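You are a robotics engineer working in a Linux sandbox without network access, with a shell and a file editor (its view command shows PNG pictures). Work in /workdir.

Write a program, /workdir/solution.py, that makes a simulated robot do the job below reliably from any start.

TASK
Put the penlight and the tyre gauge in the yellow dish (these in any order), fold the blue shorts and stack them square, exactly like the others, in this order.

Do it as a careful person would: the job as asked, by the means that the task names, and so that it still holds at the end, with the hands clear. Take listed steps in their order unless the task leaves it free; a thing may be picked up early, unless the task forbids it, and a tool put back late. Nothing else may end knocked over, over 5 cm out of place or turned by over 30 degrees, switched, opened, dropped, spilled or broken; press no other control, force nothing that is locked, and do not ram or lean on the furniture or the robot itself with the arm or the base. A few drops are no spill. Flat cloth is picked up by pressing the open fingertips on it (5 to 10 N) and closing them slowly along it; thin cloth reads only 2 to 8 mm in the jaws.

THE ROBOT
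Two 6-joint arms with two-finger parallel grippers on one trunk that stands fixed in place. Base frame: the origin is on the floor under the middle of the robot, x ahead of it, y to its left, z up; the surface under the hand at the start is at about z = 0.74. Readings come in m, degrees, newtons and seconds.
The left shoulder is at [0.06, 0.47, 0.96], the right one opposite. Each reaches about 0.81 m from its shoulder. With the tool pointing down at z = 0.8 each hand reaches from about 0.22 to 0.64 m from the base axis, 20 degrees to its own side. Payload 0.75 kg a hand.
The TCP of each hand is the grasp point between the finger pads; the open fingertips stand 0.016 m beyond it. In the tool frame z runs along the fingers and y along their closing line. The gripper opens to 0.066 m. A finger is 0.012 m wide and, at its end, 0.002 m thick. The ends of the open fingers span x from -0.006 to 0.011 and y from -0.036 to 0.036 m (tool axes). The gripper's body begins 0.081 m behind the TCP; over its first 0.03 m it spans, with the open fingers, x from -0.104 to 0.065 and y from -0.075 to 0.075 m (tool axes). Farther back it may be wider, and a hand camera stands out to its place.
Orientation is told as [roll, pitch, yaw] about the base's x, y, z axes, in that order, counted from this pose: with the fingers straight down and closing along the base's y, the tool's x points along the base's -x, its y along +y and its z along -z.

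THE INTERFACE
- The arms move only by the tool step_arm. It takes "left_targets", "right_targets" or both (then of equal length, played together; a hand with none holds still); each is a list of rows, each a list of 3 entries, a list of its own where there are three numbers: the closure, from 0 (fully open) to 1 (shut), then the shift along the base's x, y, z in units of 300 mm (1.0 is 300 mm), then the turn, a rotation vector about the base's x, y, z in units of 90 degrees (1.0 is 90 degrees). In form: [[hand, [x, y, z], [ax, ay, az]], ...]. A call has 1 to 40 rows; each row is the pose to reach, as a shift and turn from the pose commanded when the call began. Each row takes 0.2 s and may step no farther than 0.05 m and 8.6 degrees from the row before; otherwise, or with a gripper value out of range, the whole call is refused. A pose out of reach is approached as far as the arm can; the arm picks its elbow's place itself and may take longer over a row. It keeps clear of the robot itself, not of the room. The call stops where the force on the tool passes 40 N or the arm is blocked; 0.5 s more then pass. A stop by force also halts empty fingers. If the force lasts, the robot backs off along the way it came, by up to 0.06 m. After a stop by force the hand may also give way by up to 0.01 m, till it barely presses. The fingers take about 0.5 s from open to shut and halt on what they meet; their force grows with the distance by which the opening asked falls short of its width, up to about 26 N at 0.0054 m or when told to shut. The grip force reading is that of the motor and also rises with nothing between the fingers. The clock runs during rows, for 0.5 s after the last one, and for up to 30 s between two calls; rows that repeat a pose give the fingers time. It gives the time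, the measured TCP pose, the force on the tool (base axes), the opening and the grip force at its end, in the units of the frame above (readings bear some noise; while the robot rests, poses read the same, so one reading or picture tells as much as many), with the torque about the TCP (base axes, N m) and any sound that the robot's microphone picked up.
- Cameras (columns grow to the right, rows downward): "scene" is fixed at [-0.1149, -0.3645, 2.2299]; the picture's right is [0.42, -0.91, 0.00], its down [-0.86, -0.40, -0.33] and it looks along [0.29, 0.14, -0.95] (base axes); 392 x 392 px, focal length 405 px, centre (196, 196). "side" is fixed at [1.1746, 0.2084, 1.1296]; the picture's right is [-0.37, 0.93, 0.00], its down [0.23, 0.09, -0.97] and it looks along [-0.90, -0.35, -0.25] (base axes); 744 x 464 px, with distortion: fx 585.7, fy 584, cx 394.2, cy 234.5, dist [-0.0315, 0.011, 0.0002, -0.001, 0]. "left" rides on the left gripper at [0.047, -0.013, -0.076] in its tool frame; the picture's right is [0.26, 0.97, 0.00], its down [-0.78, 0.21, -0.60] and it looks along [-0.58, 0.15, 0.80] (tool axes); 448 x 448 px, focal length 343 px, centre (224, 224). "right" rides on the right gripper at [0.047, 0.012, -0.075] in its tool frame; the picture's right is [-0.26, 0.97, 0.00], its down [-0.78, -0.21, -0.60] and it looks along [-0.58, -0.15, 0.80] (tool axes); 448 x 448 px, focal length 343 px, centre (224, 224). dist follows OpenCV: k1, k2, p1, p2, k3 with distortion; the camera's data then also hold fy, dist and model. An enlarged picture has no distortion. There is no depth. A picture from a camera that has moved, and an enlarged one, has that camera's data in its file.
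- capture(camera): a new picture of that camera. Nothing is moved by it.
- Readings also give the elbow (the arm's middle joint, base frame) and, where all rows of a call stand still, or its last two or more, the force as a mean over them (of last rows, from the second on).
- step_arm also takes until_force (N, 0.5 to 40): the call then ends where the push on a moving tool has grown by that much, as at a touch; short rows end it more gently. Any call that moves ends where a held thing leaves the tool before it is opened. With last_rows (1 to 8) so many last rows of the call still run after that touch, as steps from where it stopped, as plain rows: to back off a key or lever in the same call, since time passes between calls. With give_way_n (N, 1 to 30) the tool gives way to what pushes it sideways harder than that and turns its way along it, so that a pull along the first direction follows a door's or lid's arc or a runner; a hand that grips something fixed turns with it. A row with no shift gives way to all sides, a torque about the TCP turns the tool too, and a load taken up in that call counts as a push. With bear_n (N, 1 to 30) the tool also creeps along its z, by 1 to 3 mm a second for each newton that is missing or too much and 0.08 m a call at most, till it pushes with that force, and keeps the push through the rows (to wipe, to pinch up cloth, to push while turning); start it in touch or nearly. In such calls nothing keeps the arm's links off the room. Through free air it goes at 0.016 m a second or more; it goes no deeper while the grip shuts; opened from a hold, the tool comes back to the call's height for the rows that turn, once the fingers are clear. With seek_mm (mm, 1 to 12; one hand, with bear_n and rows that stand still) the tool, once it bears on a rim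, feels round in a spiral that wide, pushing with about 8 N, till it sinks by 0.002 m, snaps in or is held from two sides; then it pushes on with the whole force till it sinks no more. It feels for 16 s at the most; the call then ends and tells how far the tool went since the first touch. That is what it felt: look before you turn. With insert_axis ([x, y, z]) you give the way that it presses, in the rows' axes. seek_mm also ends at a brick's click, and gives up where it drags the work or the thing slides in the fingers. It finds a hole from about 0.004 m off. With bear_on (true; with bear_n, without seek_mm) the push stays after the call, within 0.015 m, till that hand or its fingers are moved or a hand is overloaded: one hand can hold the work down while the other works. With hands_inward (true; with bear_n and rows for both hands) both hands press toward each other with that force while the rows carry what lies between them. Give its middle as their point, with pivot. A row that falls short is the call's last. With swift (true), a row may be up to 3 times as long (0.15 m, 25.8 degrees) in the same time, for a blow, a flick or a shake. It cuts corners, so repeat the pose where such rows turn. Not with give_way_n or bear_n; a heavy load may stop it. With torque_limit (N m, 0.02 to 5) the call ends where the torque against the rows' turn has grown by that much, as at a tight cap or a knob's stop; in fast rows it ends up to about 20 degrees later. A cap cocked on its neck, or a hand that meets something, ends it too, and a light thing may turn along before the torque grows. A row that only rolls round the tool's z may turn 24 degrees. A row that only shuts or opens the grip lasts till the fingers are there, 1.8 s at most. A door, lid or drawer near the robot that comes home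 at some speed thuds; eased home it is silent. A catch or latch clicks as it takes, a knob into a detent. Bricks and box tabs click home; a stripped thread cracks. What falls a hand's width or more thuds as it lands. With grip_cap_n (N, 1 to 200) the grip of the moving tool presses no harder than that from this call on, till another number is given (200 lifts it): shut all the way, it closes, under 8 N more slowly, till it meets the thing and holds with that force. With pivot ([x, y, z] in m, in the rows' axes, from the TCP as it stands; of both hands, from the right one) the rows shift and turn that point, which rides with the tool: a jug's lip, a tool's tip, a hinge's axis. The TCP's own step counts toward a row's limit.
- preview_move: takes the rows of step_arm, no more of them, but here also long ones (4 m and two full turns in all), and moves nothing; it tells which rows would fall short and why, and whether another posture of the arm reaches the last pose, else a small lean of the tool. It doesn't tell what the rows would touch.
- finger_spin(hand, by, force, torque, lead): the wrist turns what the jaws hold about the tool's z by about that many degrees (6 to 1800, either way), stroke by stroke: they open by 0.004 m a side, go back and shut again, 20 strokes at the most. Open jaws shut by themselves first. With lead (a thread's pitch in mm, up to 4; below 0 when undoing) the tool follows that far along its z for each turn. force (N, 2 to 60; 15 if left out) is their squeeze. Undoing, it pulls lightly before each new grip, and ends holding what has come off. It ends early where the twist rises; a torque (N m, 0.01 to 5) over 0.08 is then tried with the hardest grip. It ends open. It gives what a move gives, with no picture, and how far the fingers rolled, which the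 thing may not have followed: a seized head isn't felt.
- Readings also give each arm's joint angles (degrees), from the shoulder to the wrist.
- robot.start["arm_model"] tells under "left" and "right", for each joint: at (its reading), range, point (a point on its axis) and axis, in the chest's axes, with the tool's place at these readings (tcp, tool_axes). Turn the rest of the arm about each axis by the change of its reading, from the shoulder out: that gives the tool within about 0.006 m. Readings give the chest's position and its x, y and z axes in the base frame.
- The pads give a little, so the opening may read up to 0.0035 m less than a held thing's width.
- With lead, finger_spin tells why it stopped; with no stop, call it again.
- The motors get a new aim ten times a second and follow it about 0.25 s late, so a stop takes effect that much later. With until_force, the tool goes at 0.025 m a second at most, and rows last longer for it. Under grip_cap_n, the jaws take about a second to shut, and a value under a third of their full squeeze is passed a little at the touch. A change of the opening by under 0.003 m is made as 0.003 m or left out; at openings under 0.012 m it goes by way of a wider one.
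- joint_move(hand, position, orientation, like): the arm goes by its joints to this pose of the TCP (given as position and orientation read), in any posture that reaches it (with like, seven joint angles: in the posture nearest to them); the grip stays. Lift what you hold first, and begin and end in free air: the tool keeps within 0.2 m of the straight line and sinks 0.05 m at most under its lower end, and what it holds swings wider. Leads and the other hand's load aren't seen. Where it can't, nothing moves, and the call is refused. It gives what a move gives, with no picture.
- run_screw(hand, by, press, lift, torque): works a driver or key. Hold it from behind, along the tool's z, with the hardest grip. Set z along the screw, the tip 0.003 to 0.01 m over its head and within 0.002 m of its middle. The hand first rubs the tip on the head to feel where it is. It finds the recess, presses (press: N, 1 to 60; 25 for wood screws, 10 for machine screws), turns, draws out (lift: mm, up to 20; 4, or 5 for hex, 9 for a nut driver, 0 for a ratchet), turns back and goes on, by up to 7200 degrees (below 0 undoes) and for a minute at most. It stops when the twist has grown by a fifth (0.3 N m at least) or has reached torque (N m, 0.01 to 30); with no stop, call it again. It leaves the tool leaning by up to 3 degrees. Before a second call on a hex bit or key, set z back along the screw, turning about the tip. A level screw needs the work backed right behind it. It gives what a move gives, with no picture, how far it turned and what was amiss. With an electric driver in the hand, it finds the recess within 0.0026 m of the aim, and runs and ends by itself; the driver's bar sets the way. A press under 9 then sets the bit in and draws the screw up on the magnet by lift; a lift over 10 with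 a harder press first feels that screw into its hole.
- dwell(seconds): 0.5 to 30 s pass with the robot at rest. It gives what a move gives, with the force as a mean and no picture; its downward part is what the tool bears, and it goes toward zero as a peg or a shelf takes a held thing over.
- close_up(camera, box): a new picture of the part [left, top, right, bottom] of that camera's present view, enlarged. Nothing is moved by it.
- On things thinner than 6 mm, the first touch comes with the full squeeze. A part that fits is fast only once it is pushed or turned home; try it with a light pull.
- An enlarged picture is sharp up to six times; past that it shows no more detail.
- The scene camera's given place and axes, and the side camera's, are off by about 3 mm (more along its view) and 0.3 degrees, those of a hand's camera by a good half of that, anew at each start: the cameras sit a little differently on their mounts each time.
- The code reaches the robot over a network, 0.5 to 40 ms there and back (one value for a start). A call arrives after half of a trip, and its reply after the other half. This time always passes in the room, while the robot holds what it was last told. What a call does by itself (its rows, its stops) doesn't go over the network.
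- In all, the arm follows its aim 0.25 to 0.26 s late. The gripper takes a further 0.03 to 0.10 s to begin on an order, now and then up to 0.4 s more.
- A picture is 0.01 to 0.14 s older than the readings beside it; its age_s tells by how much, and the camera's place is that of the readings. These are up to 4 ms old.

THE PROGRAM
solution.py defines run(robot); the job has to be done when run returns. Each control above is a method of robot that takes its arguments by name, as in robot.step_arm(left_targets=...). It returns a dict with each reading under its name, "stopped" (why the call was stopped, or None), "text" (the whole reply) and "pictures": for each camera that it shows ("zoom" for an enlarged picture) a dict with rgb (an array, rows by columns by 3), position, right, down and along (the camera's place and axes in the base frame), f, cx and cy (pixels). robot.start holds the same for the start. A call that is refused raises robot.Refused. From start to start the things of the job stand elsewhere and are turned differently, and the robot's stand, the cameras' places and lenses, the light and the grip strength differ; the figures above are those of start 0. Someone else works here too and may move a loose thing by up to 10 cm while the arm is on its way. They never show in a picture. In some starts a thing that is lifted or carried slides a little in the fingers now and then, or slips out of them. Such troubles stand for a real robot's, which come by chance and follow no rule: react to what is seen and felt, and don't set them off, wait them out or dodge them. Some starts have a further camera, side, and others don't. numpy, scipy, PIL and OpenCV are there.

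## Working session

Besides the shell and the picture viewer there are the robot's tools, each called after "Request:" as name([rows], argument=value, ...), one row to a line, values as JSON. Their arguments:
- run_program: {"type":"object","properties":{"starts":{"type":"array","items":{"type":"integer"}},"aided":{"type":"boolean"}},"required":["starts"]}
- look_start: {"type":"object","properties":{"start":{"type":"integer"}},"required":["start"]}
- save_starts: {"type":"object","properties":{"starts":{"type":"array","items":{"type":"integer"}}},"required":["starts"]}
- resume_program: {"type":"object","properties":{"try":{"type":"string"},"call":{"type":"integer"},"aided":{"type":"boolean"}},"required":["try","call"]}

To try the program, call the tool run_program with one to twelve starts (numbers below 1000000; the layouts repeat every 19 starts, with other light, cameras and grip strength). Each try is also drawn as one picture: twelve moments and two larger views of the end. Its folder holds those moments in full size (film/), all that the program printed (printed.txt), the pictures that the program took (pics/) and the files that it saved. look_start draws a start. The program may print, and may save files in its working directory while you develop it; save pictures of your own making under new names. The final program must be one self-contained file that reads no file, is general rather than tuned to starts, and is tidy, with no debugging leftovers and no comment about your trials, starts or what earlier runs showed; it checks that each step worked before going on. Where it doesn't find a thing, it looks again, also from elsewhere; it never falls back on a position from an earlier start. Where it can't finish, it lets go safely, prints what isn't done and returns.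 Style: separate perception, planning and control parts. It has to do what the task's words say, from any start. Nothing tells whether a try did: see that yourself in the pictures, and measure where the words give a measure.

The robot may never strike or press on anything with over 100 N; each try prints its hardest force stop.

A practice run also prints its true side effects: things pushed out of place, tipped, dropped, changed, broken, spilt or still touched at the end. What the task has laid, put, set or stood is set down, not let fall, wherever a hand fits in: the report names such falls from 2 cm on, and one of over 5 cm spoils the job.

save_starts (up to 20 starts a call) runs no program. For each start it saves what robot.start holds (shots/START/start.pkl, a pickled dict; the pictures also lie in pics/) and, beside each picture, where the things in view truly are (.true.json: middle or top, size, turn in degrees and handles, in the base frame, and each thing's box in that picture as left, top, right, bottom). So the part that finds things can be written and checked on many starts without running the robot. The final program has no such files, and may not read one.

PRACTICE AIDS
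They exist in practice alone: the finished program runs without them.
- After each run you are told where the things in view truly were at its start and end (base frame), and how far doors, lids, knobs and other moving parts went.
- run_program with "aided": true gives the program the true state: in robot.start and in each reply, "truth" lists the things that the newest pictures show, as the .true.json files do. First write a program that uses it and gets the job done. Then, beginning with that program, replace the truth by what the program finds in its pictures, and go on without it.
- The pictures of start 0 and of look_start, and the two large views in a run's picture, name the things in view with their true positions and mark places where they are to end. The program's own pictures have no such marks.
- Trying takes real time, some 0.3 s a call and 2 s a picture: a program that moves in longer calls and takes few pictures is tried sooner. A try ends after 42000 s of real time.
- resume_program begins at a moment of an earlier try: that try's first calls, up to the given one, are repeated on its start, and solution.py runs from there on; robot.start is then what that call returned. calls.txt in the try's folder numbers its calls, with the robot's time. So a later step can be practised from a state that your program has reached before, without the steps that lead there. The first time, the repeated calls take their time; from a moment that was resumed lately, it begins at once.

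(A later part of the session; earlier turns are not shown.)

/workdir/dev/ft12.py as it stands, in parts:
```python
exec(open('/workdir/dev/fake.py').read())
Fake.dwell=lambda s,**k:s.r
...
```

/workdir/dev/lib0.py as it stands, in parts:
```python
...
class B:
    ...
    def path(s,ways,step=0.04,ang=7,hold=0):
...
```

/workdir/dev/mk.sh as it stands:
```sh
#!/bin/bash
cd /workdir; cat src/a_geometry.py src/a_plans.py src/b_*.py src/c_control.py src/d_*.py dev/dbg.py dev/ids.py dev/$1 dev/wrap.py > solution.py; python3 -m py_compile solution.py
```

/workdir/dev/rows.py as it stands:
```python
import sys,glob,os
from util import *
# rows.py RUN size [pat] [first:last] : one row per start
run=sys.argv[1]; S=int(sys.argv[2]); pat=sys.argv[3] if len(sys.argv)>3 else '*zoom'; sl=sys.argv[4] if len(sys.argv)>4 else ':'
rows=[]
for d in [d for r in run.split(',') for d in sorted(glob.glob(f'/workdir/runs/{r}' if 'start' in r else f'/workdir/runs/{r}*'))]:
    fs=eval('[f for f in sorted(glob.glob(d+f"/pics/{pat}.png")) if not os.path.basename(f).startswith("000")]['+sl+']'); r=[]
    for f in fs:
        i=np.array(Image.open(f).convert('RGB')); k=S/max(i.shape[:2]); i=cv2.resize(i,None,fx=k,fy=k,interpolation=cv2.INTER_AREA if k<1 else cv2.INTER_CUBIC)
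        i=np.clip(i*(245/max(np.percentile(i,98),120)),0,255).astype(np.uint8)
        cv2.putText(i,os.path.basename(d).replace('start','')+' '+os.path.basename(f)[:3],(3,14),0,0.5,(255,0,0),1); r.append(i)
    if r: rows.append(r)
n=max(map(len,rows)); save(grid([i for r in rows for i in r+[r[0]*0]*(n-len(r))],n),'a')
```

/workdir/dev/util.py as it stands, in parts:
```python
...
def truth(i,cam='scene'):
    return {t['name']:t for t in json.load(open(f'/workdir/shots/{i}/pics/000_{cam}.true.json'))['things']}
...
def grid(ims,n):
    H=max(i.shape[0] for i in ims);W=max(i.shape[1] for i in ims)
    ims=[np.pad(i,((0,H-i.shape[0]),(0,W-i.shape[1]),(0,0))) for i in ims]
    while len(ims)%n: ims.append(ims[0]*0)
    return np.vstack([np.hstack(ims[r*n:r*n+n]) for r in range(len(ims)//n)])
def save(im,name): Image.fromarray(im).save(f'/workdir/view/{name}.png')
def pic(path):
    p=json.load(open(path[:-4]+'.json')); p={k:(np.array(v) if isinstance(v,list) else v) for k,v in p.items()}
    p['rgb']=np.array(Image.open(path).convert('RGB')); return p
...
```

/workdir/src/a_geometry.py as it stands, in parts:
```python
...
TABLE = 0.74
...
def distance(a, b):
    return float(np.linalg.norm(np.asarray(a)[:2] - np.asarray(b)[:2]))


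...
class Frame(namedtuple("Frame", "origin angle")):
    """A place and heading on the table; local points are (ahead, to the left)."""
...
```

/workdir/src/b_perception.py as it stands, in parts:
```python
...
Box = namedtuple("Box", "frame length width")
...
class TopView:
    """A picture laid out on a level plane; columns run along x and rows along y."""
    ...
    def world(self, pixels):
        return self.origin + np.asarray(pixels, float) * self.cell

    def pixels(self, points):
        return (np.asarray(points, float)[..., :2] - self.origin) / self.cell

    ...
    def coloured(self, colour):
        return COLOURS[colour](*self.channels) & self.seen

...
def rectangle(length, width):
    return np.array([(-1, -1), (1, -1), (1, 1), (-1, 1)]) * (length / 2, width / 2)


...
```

```bash
cd /workdir; grep -h "refind" runs/019*/log.txt | cut -c1-60 | tr '\n' ' '; echo; sed -n '/#36 /,$p' runs/019_start30/log.txt | grep -v "cloth\|^ *\[" | cut -c1-170 | head -30; sed -n '/#101 /,$p' runs/019_start33/log.txt | grep -v "cloth\|^ *\[" | cut -c1-170 | head -50; cd dev; python3 rows.py 019_start30,019_start33,019_start19,019_start25 250 '*t' ':'
```

```text
   = refind_dish None    = refind_dish F([ 0.321 -0.656] -93.2)    = refind_dish F([ 0.273 -0.317] -87.3)    = refind_dish None    = refind_dish None    = refind_dish None    = refind_dish None    = refind_dish F([ 0.272 -0.519] -88.5)    = refind_dish None    = refind_dish F([ 0.267 -0.519] -90.0)    = refind_dish None    = refind_dish F([ 0.369 -0.526] -88.6)    = refind_dish None    = refind_dish None    = refind_dish None    = refind_dish None    = refind_dish None    = refind_dish None    = refind_dish F([ 0.321 -0.575] -92.2)    = refind_dish None    = refind_dish F([ 0.322 -0.568] -91.0)    = refind_dish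 None    = refind_dish F([ 0.27  -0.613] -93.0) 
#36 [34.6 rt33] lower<pick_up | r [ 0.266 -0.017  0.792] e[ 0 -6  5] F[-1 -4  1] o0.0521 g0 y90 t2
#37 [35.3 rt34] lower<pick_up | r [ 0.268 -0.013  0.795] e[ 0 -5  5] F[-2 -4  0] o0.0521 g0 y90 t1
#38 [36.5 rt35] lower<pick_up | r [ 0.268 -0.01   0.764] e[ 1 -2  9] F[0 1 1] o0.0521 g0 y90 t1
#39 [37.2 rt35] lower<pick_up | r [ 0.268 -0.012  0.76 ] e[0 0 8] F[ 1  1 10] o0.0521 g0 y90 t1
#40 [38.1 rt36] shut<pick_up | r [ 0.267 -0.013  0.759] e[-1 -1  8] F[1 1 8] o0.0227 g26 y90 t1
#41 [39.2 rt37] pick_up<put_in_dish | r [ 0.263 -0.021  0.785] e[ -5  -9 -16] F[ 0 -1 -3] o0.0224 g26 y90 t3
#42 [45.0 rt43] lay_in<put_in_dish | r [ 0.268 -0.567  0.812] e[-1  3  6] F[ 3 -1 -1] o0.0224 g26 y-89 t0
   = refind_dish None
#44 [50.8 rt50] glance_at_dish<lay_in | r [ 0.283 -0.274  0.813] e[-3 -4  7] F[-3 -1  1] o0.0224 g26 y90 t2
   = find_thing dish None
Traceback (most recent call last):
  File "solution.py", line 926, in run
    try: main(Spy(robot))
         ~~~~^^^^^^^^^^^^
  File "solution.py", line 920, in main
    t.put_in_dish('penlight','tyre gauge'); t.put_in_dish('tyre gauge','penlight')
    ~~~~~~~~~~~~~^^^^^^^^^^^^^^^^^^^^^^^^^
  File "solution.py", line 784, in put_in_dish
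    self.lay_in(dish, place_in_dish(dish, neighbour), tray)
    ~~~~~~~~~~~^^^^^^^^^^^^^^^^^^^^^^^^^^^^^^^^^^^^^^^^^^^^
  File "solution.py", line 835, in lay_in
    frame = self.glance_at_dish(dish, tray)
  File "solution.py", line 848, in glance_at_dish
    raise Setback("the dish is not to be seen")
<run_path>.Setback: the dish is not to be seen

#101 [117.5 rt121] lower<slide_tray | l [0.463 0.313 0.821] e[ 0 -2  6] F[0 0 2] o0.0362 g0 y19 t1
#102 [118.2 rt122] lower<slide_tray | l [0.461 0.314 0.818] e[ 1 -3  6] F[1 0 2] o0.0362 g0 y19 t1
#103 [119.4 rt125] lower<slide_tray | l [0.459 0.316 0.785] e[ 1 -3  8] F[0 0 2] o0.0362 g0 y19 t1
#104 [120.3 rt132] shut<slide_tray | l [0.46  0.317 0.785] e[ 1 -2  8] F[1 1 9] o0.003 g23 y20 t1
#105 [122.7 rt167] slide_tray<main | l [0.454 0.524 0.778] e[-3 -9 -2] F[-4  0  1] o0.003 g23 y19 t1
#106 [123.6 rt180] let_go<slide_tray | l [0.454 0.526 0.778] e[-4 -7 -2] F[-1  0  0] o0.028 g0 y19 t1
#107 [124.5 rt187] withdraw<let_go | l [0.453 0.526 0.858] e[ -5  -6 -12] F[ 0 -1 -2] o0.028 g0 y19 t2
#108 [127.5 rt189] park<look_at_tray | l [0.113 0.727 1.002] e[ 3 -3  2] F[1 4 1] o0.028 g0 y45 t0
   = find_tray Box(F([0.51  0.499] 14.3) 0.390x0.381)
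#111 [130.6 rt192] hover<slide_tray | l [0.461 0.678 0.847] e[-2 -6  4] F[-3 -2  1] o0.0355 g0 y15 t0
#113 [131.4 rt193] lower<slide_tray | l [0.465 0.682 0.821] e[-1 -7  7] F[-2 -1  1] o0.0355 g0 y14 t0
#114 [132.1 rt194] lower<slide_tray | l [0.465 0.684 0.818] e[ 1 -7  7] F[ 0 -1  2] o0.0355 g0 y14 t1
#115 [133.2 rt195] lower<slide_tray | l [0.465 0.686 0.783] e[ 3 -5  7] F[0 0 2] o0.0355 g0 y14 t1
#116 [134.0 rt195] lower<slide_tray | l [0.462 0.684 0.78 ] e[ 1 -4  4] F[2 1 1] o0.0355 g0 y14 t0
#117 [134.7 rt196] lower<slide_tray | l [0.461 0.684 0.779] e[-1 -4  0] F[ 1  0 -1] o0.0355 g0 y14 t0
#118 [135.7 rt196] shut<slide_tray | l [0.461 0.683 0.779] e[-1 -5  0] F[ 0 -1  0] o0.0 g19 y14 t0
#119 [136.6 rt197] let_go<slide_tray | l [0.46  0.682 0.779] e[-2 -6  1] F[-2 -2 -1] o0.025 g0 y14 t1
#120 [137.5 rt198] withdraw<let_go | l [0.458 0.681 0.852] e[ -4  -7 -17] F[-1  0 -2] o0.025 g0 y14 t2
#121 [140.3 rt200] park<look_at_tray | l [0.113 0.728 1.004] e[ 3 -2  4] F[1 3 0] o0.025 g0 y45 t0
   = find_tray Box(F([0.51 0.5 ] 14.5) 0.390x0.381)
#124 [143.4 rt202] hover<slide_tray | l [0.459 0.678 0.846] e[-3 -6  3] F[-3 -1  0] o0.0365 g0 y15 t1
#126 [144.2 rt203] lower<slide_tray | l [0.463 0.681 0.818] e[-3 -9  3] F[-3 -2  0] o0.0365 g0 y14 t0
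#127 [145.3 rt204] lower<slide_tray | l [0.466 0.686 0.785] e[ 1 -6  6] F[-1  0  3] o0.0365 g0 y15 t1
#128 [146.1 rt205] lower<slide_tray | l [0.464 0.685 0.782] e[ 2 -5  5] F[1 0 1] o0.0365 g0 y15 t1
#129 [147.0 rt205] shut<slide_tray | l [0.462 0.684 0.781] e[ 1 -6  3] F[ 1 -1  1] o0.0 g16 y15 t1
#130 [147.9 rt206] let_go<slide_tray | l [0.462 0.684 0.78 ] e[ 0 -6  3] F[ 0 -1  1] o0.025 g0 y15 t1
#131 [148.9 rt207] withdraw<let_go | l [0.459 0.684 0.851] e[ -2  -6 -16] F[ 0  0 -2] o0.025 g0 y14 t2
Traceback (most recent call last):
  File "solution.py", line 926, in run
    try: main(Spy(robot))
         ~~~~^^^^^^^^^^^^
  File "solution.py", line 922, in main
    t.slide_tray(np.array([tray.frame.origin[0],min(w.table.left-0.14,0.42)])); w.cameras.overview(); t.slide_tray(tray.frame.origin)
    ~~~~~~~~~~~~^^^^^^^^^^^^^^^^^^^^^^^^^^^^^^^^^^^^^^^^^^^^^^^^^^^^^^^^^^^^^^
  File "solution.py", line 865, in slide_tray
    raise Setback("the tray does not slide to its place")
<run_path>.Setback: the tray does not slide to its place
```

View /workdir/view/a.png

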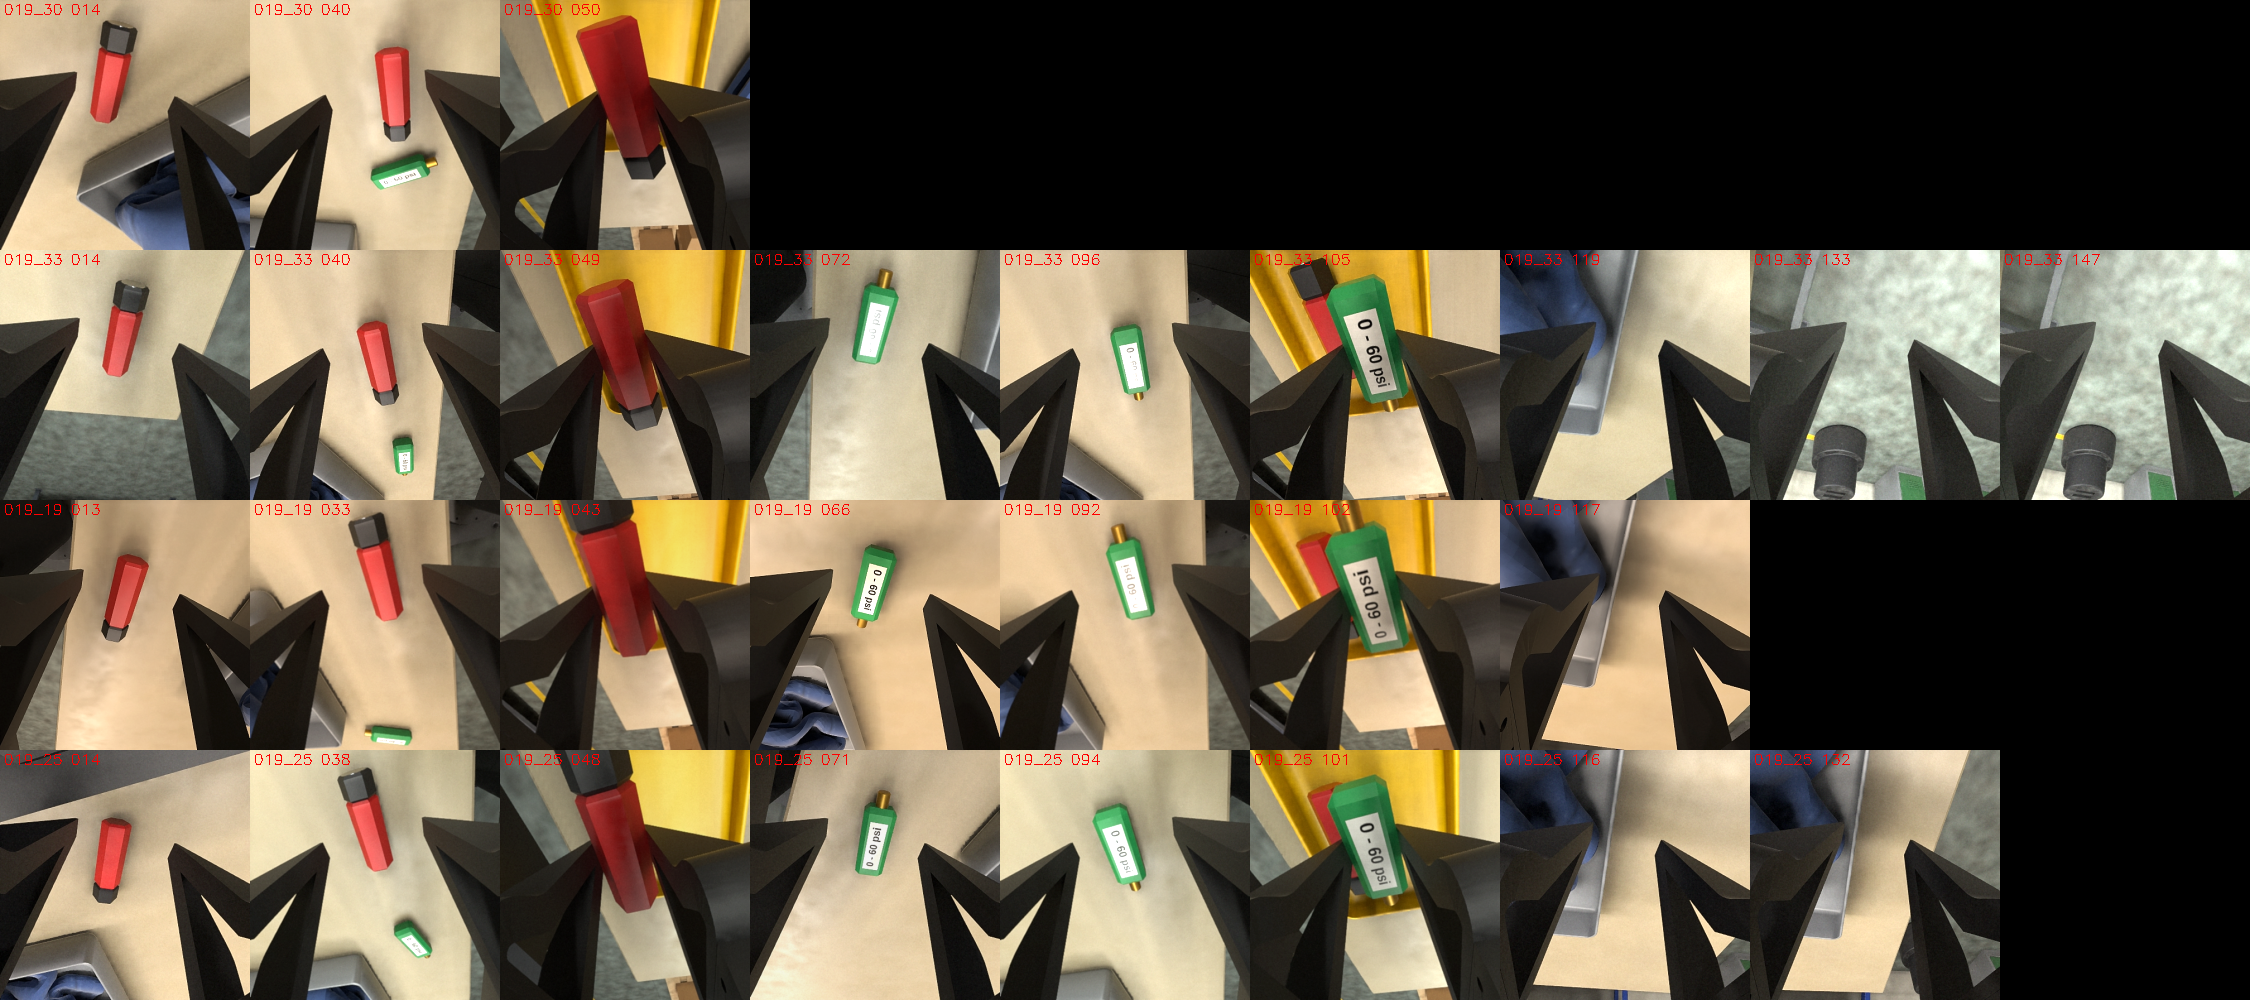

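```bash
cd /workdir && grep -B3 -A3 ">>" runs/019_start33/log.txt | grep -v "cloth\|^ *\[" | cut -c1-200 | head -20; grep -h ">>" runs/019*/log.txt | cut -c1-80 | sort | uniq -c | sort -rn | head; cat runs/019_start33/pics/049_right.json | head -c 600; cat > dev/lib.py <<'EOF'
import sys,glob,os,json,re; sys.path.insert(0,'/workdir/dev')
from util import load,truth,grid,save,pic
for _f in ['a_geometry','a_plans']+sorted(os.path.basename(x)[:-3] for x in glob.glob('/workdir/src/b_*.py')): exec(open(f'/workdir/src/{_f}.py').read())
np.set_printoptions(precision=3,suppress=True,linewidth=200)
def show(v,mask=None,pts=(),lines=(),txt='',size=None):
    "top view drawn with +x up, +y left"
    im=np.clip(v.rgb*(240/max(np.percentile(v.rgb,98),100)),0,255).astype(np.uint8)*v.seen[...,None].astype(np.uint8)
    if mask is not None: im[mask^ndimage.binary_erosion(mask)]=(255,255,0)
    im=np.ascontiguousarray(im.transpose(1,0,2)[::-1,::-1]); n=len(im); k=(size or n)/n
    if size: im=cv2.resize(im,(size,size),interpolation=cv2.INTER_AREA if k<1 else cv2.INTER_LINEAR)
    px=lambda p:tuple(int(round(k*(n-0.5-c))) for c in v.pixels(p)[::-1])
    C=[(255,0,0),(0,255,0),(255,0,255),(0,255,255),(255,128,0),(255,255,255)]
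    for j,p in enumerate(pts):
        if p is not None:
            for q in np.atleast_2d(p): cv2.circle(im,px(q),3,C[j%6],1)
    for j,l in enumerate(lines): cv2.polylines(im,[np.array([px(p) for p in l])],True,C[j%6],1)
    cv2.putText(im,txt,(2,12),0,0.42,(255,0,0),1); return im
EOF
cat > dev/t_dish.py <<'EOF'
exec(open('/workdir/dev/lib.py').read())
ims=[]
for d in sorted(glob.glob('/workdir/runs/019*')):
    i=int(d.split('start')[1]); c=truth(i%19)['yellow dish inside']['top']; dish=Box(Frame(np.array(c[:2])+(0.006,0.004),-88.),0.152,0.102)
    for f in sorted(glob.glob(d+'/pics/*right.png'))[1:]:
        p=pic(f)
        if distance(p['position'],c)>0.1: continue
        v=TopView(p,c,0.09,TABLE+0.025,0.001); ims.append(show(v,v.coloured('yellow'),lines=[Frame(np.array(c[:2]),90).world(rectangle(.15,.1))],txt=str(i)))
save(grid(ims,8),'a')
EOF
python3 dev/t_dish.py
```

```text
#22 [22.4 rt22] lower<set_down | l [ 0.289 -0.024  0.775] e[ 2 -1 17] F[-2  5 14] o0.0165 g23 y-90 t1
#23 [23.1 rt22] lower<set_down | l [ 0.29  -0.026  0.775] e[ 3 -7 31] F[-3  5 31] o0.0158 g23 y-90 t3
#24 [24.1 rt23] lower<set_down | l [ 0.29  -0.029  0.78 ] e[  4 -16  49] F[0 0 2] o0.0 g13 y-90 t4
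    >> stopped in row 1 (left hand): the force on the tool passed its limit at 44 N (the readings are from after the stop); the commanded
#25 [25.0 rt24] let_go<set_down | l [ 0.29  -0.028  0.779] e[1 0 0] F[0 0 0] o0.025 g0 y-90 t4
#26 [26.0 rt25] withdraw<let_go | l [ 0.288 -0.02   0.846] e[ -1   3 -23] F[ 0  1 -2] o0.025 g0 y-90 t2
#27 [31.5 rt31] park<look_for | l [0.112 0.728 1.   ] e[ 2 -2  0] F[0 4 1] o0.025 g0 y45 t0
      2     >> stopped in row 6 (left hand): the held thing left the tool; the commanded
      1     >> stopped in row 3 (left hand): the held thing left the tool; the commanded
      1     >> stopped in row 1 (left hand): the force on the tool passed its limit at 4
      1     >> right hand OOR: row 1 (row 1: the arm would meet the robot's body; short 
      1     >> left hand OOR: row 2 (row 2: the arm would meet the robot's body; short b
      1     >> left hand OOR: row 1 (row 1: the arm would meet the robot's body; short b
      1     >> heard: thud
{"position": [0.3127, -0.5259, 0.8839], "right": [0.9697, -0.2443, 0.0006], "down": [-0.1983, -0.7854, 0.5863], "along": [-0.1427, -0.5686, -0.8102], "f": 343.3, "cx": 224.0, "cy": 224.0, "age_s": 0.021}
```

View /workdir/view/a.png

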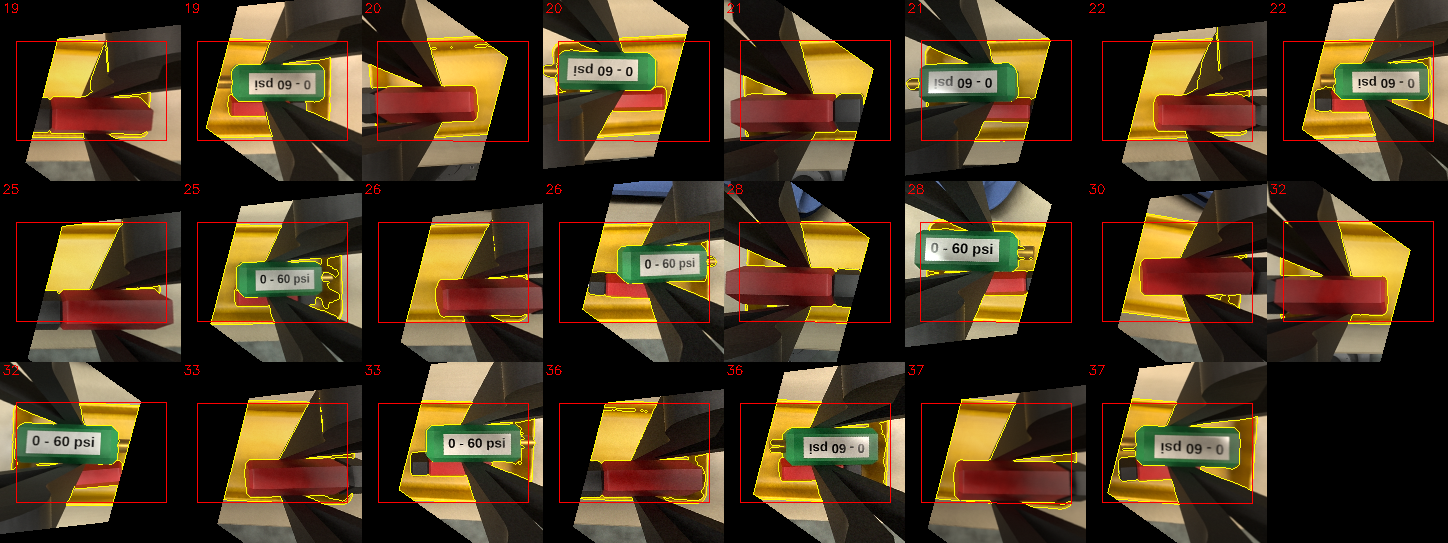

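```bash
cd /workdir && for f in $(grep -l "left the tool\|robot's body\|thud" runs/019*/log.txt); do echo $f; grep -v "cloth\|^ *\[" $f | grep -B4 -A2 "left the tool\|robot's body\|thud" | cut -c1-190; done; grep -v "cloth\|^ *\[" runs/019_start33/log.txt | sed -n '14,27p' | cut -c1-150
```

```text
runs/019_start25/log.txt
#45 [53.6 rt52] lower<lay_in | r [ 0.24  -0.518  0.799] e[-6  3 10] F[-2  1 -1] o0.023 g26 y90 t2
#46 [54.5 rt53] lower<lay_in | r [ 0.245 -0.517  0.773] e[-3  2 14] F[-2  0  1] o0.023 g27 y90 t2
#47 [55.2 rt53] lower<lay_in | r [ 0.247 -0.518  0.769] e[ 1  0 14] F[1 0 2] o0.023 g27 y90 t2
#48 [55.9 rt54] lower<lay_in | r [ 0.247 -0.517  0.768] e[ 5 -1 14] F[1 0 1] o0.023 g26 y90 t2
    >> right hand OOR: row 1 (row 1: the arm would meet the robot's body; short by 0.004 m and 0.0 degrees)
#49 [56.8 rt55] let_go<lay_in | r [ 0.245 -0.517  0.768] e[-1  0  0] F[2 0 2] o0.031 g0 y90 t2
#50 [57.8 rt56] withdraw<let_go | r [ 0.241 -0.516  0.852] e[-8  2 -7] F[ 1  0 -2] o0.031 g0 y90 t3
runs/019_start36/log.txt
#18 [12.5 rt12] lower<pick_up | l [0.325 0.39  0.76 ] e[2 1 8] F[1 0 2] o0.0521 g0 y-26 t1
#19 [14.0 rt13] shut<pick_up | l [0.323 0.39  0.758] e[0 1 7] F[1 0 6] o0.0245 g26 y-27 t1
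#20 [15.1 rt14] pick_up<put_in_dish | l [0.315 0.392 0.797] e[-8  2 -4] F[-1  0 -4] o0.0242 g26 y-26 t1
#21 [17.4 rt16] set_down<put_in_dish | l [0.363 0.233 0.91 ] e[ 74 253 104] F[0 1 0] o0.0 g26 y-54 t1
    >> heard: thud
    >> stopped in row 6 (left hand): the held thing left the tool; the commanded pose is now the measured one
#22 [18.6 rt17] let_go<set_down | l [0.363 0.233 0.91 ] e[0 0 0] F[ 2 -2  0] o0.0081 g0 y-54 t1
#23 [19.5 rt17] withdraw<let_go | l [0.363 0.232 0.987] e[  0  -2 -12] F[ 0 -1 -2] o0.0081 g0 y-54 t1
--
#35 [30.6 rt27] lower<pick_up | l [0.308 0.239 0.759] e[ 2 -2  7] F[ 2 -1  2] o0.0521 g0 y-37 t1
#36 [32.1 rt28] shut<pick_up | l [0.307 0.239 0.759] e[ 1 -2  7] F[0 0 8] o0.0242 g26 y-37 t1
#37 [33.2 rt29] pick_up<put_in_dish | l [0.301 0.245 0.795] e[-5  4 -7] F[ 1  0 -3] o0.0242 g26 y-37 t1
#38 [35.5 rt31] set_down<put_in_dish | l [0.317 0.11  0.809] e[ 28 130   3] F[-2  2  0] o0.0003 g0 y-65 t1
    >> stopped in row 6 (left hand): the held thing left the tool; the commanded pose is now the measured one
#39 [36.4 rt32] let_go<set_down | l [0.318 0.11  0.809] e[0 0 0] F[ 2 -2  0] o0.0087 g0 y-65 t0
#40 [37.3 rt33] withdraw<let_go | l [0.316 0.112 0.883] e[ -2   1 -16] F[ 0  0 -2] o0.0087 g0 y-65 t1
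runs/019_start37/log.txt
   = find_thing penlight Box(F([0.252 0.121] -19.9) 0.068x0.026)
#14 [11.2 rt12] hover<pick_up | l [0.227 0.134 0.819] e[-2  4  3] F[-1  4  0] o0.052 g0 y-20 t0
   = find_thing penlight Box(F([0.221 0.071] -24.8) 0.038x0.027)
#16 [12.2 rt13] hover<pick_up | l [0.207 0.1   0.819] e[ 9 19  2] F[0 4 0] o0.052 g0 y-23 t0
    >> left hand OOR: row 2 (row 2: the arm would meet the robot's body; short by 0.017 m and 1.0 degrees)
   = find_thing penlight Box(F([0.231 0.065] -26.6) 0.069x0.026)
#18 [13.2 rt14] lower<pick_up | l [0.227 0.065 0.793] e[-4  1 -2] F[-2  4  1] o0.052 g0 y-24 t0
#19 [13.9 rt14] lower<pick_up | l [0.232 0.064 0.795] e[-4  0 -2] F[-3  4  0] o0.052 g0 y-23 t0
#20 [15.1 rt15] lower<pick_up | l [0.234 0.061 0.764] e[-1 -4  3] F[ 0 -2  2] o0.052 g0 y-24 t1
#21 [15.8 rt16] lower<pick_up | l [0.234 0.062 0.763] e[ 1 -7  6] F[ 0 -1  1] o0.052 g0 y-24 t1
    >> left hand OOR: row 1 (row 1: the arm would meet the robot's body; short by 0.004 m and 0.0 degrees)
#22 [16.7 rt16] let_go<pick_up | l [0.234 0.063 0.762] e[ 0  1 -1] F[ 0 -1  2] o0.06 g0 y-24 t1
#23 [17.7 rt17] withdraw<let_go | l [0.231 0.071 0.831] e[ -2   8 -22] F[ 0  1 -2] o0.06 g0 y-23 t2
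--
#58 [64.0 rt62] lower<pick_up | l [0.248 0.37  0.792] e[-3  0  0] F[-4  1  1] o0.052 g0 y61 t16
#59 [65.1 rt63] lower<pick_up | l [0.249 0.369 0.76 ] e[-1 -1  1] F[0 0 1] o0.052 g0 y61 t16
#60 [66.1 rt64] shut<pick_up | l [0.25  0.369 0.759] e[ 0 -1  0] F[-2  0  5] o0.0255 g26 y60 t16
#61 [67.8 rt66] pick_up<put_in_dish | l [0.242 0.372 0.802] e[-8  2 -7] F[ 0  0 -1] o0.0 g20 y61 t16
    >> stopped in row 3 (left hand): the held thing left the tool; the commanded pose is now the measured one
#62 [69.2 rt67] let_go<pick_up | l [0.242 0.372 0.802] e[0 0 0] F[0 0 0] o0.0079 g0 y61 t16
#63 [70.2 rt67] withdraw<let_go | l [0.252 0.387 0.881] e[-1 -1 -8] F[ 0  0 -3] o0.0079 g0 y61 t17
#17 [12.4 rt12] lower<pick_up | l [0.307 0.454 0.762] e[-4  1  7] F[-1  0  1] o0.0522 g0 y83 t1
#18 [13.4 rt13] shut<pick_up | l [0.307 0.454 0.761] e[-4  0  7] F[-2  2  3] o0.0243 g23 y83 t1
#19 [14.5 rt14] pick_up<put_in_dish | l [0.302 0.454 0.802] e[-9  1 -2] F[ 0  0 -4] o0.0243 g23 y83 t2
#20 [20.5 rt19] set_down<put_in_dish | l [ 0.292 -0.017  0.809] e[3 3 3] F[ 0 -2  1] o0.024 g23 y-90 t1
#21 [21.2 rt20] lower<set_down | l [ 0.288 -0.02   0.798] e[2 3 4] F[ 0 -2  1] o0.024 g24 y-90 t1
#22 [22.4 rt22] lower<set_down | l [ 0.289 -0.024  0.775] e[ 2 -1 17] F[-2  5 14] o0.0165 g23 y-90 t1
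#23 [23.1 rt22] lower<set_down | l [ 0.29  -0.026  0.775] e[ 3 -7 31] F[-3  5 31] o0.0158 g23 y-90 t3
#24 [24.1 rt23] lower<set_down | l [ 0.29  -0.029  0.78 ] e[  4 -16  49] F[0 0 2] o0.0 g13 y-90 t4
    >> stopped in row 1 (left hand): the force on the tool passed its limit at 44 N (the readings are from after the stop); the commanded
#25 [25.0 rt24] let_go<set_down | l [ 0.29  -0.028  0.779] e[1 0 0] F[0 0 0] o0.025 g0 y-90 t4
#26 [26.0 rt25] withdraw<let_go | l [ 0.288 -0.02   0.846] e[ -1   3 -23] F[ 0  1 -2] o0.025 g0 y-90 t2
#27 [31.5 rt31] park<look_for | l [0.112 0.728 1.   ] e[ 2 -2  0] F[0 4 1] o0.025 g0 y45 t0
   = find_thing penlight Box(F([ 0.294 -0.036] -85.2) 0.065x0.028)
   = find_thing dish Box(F([ 0.321 -0.574] -90.0) 0.150x0.102)
```

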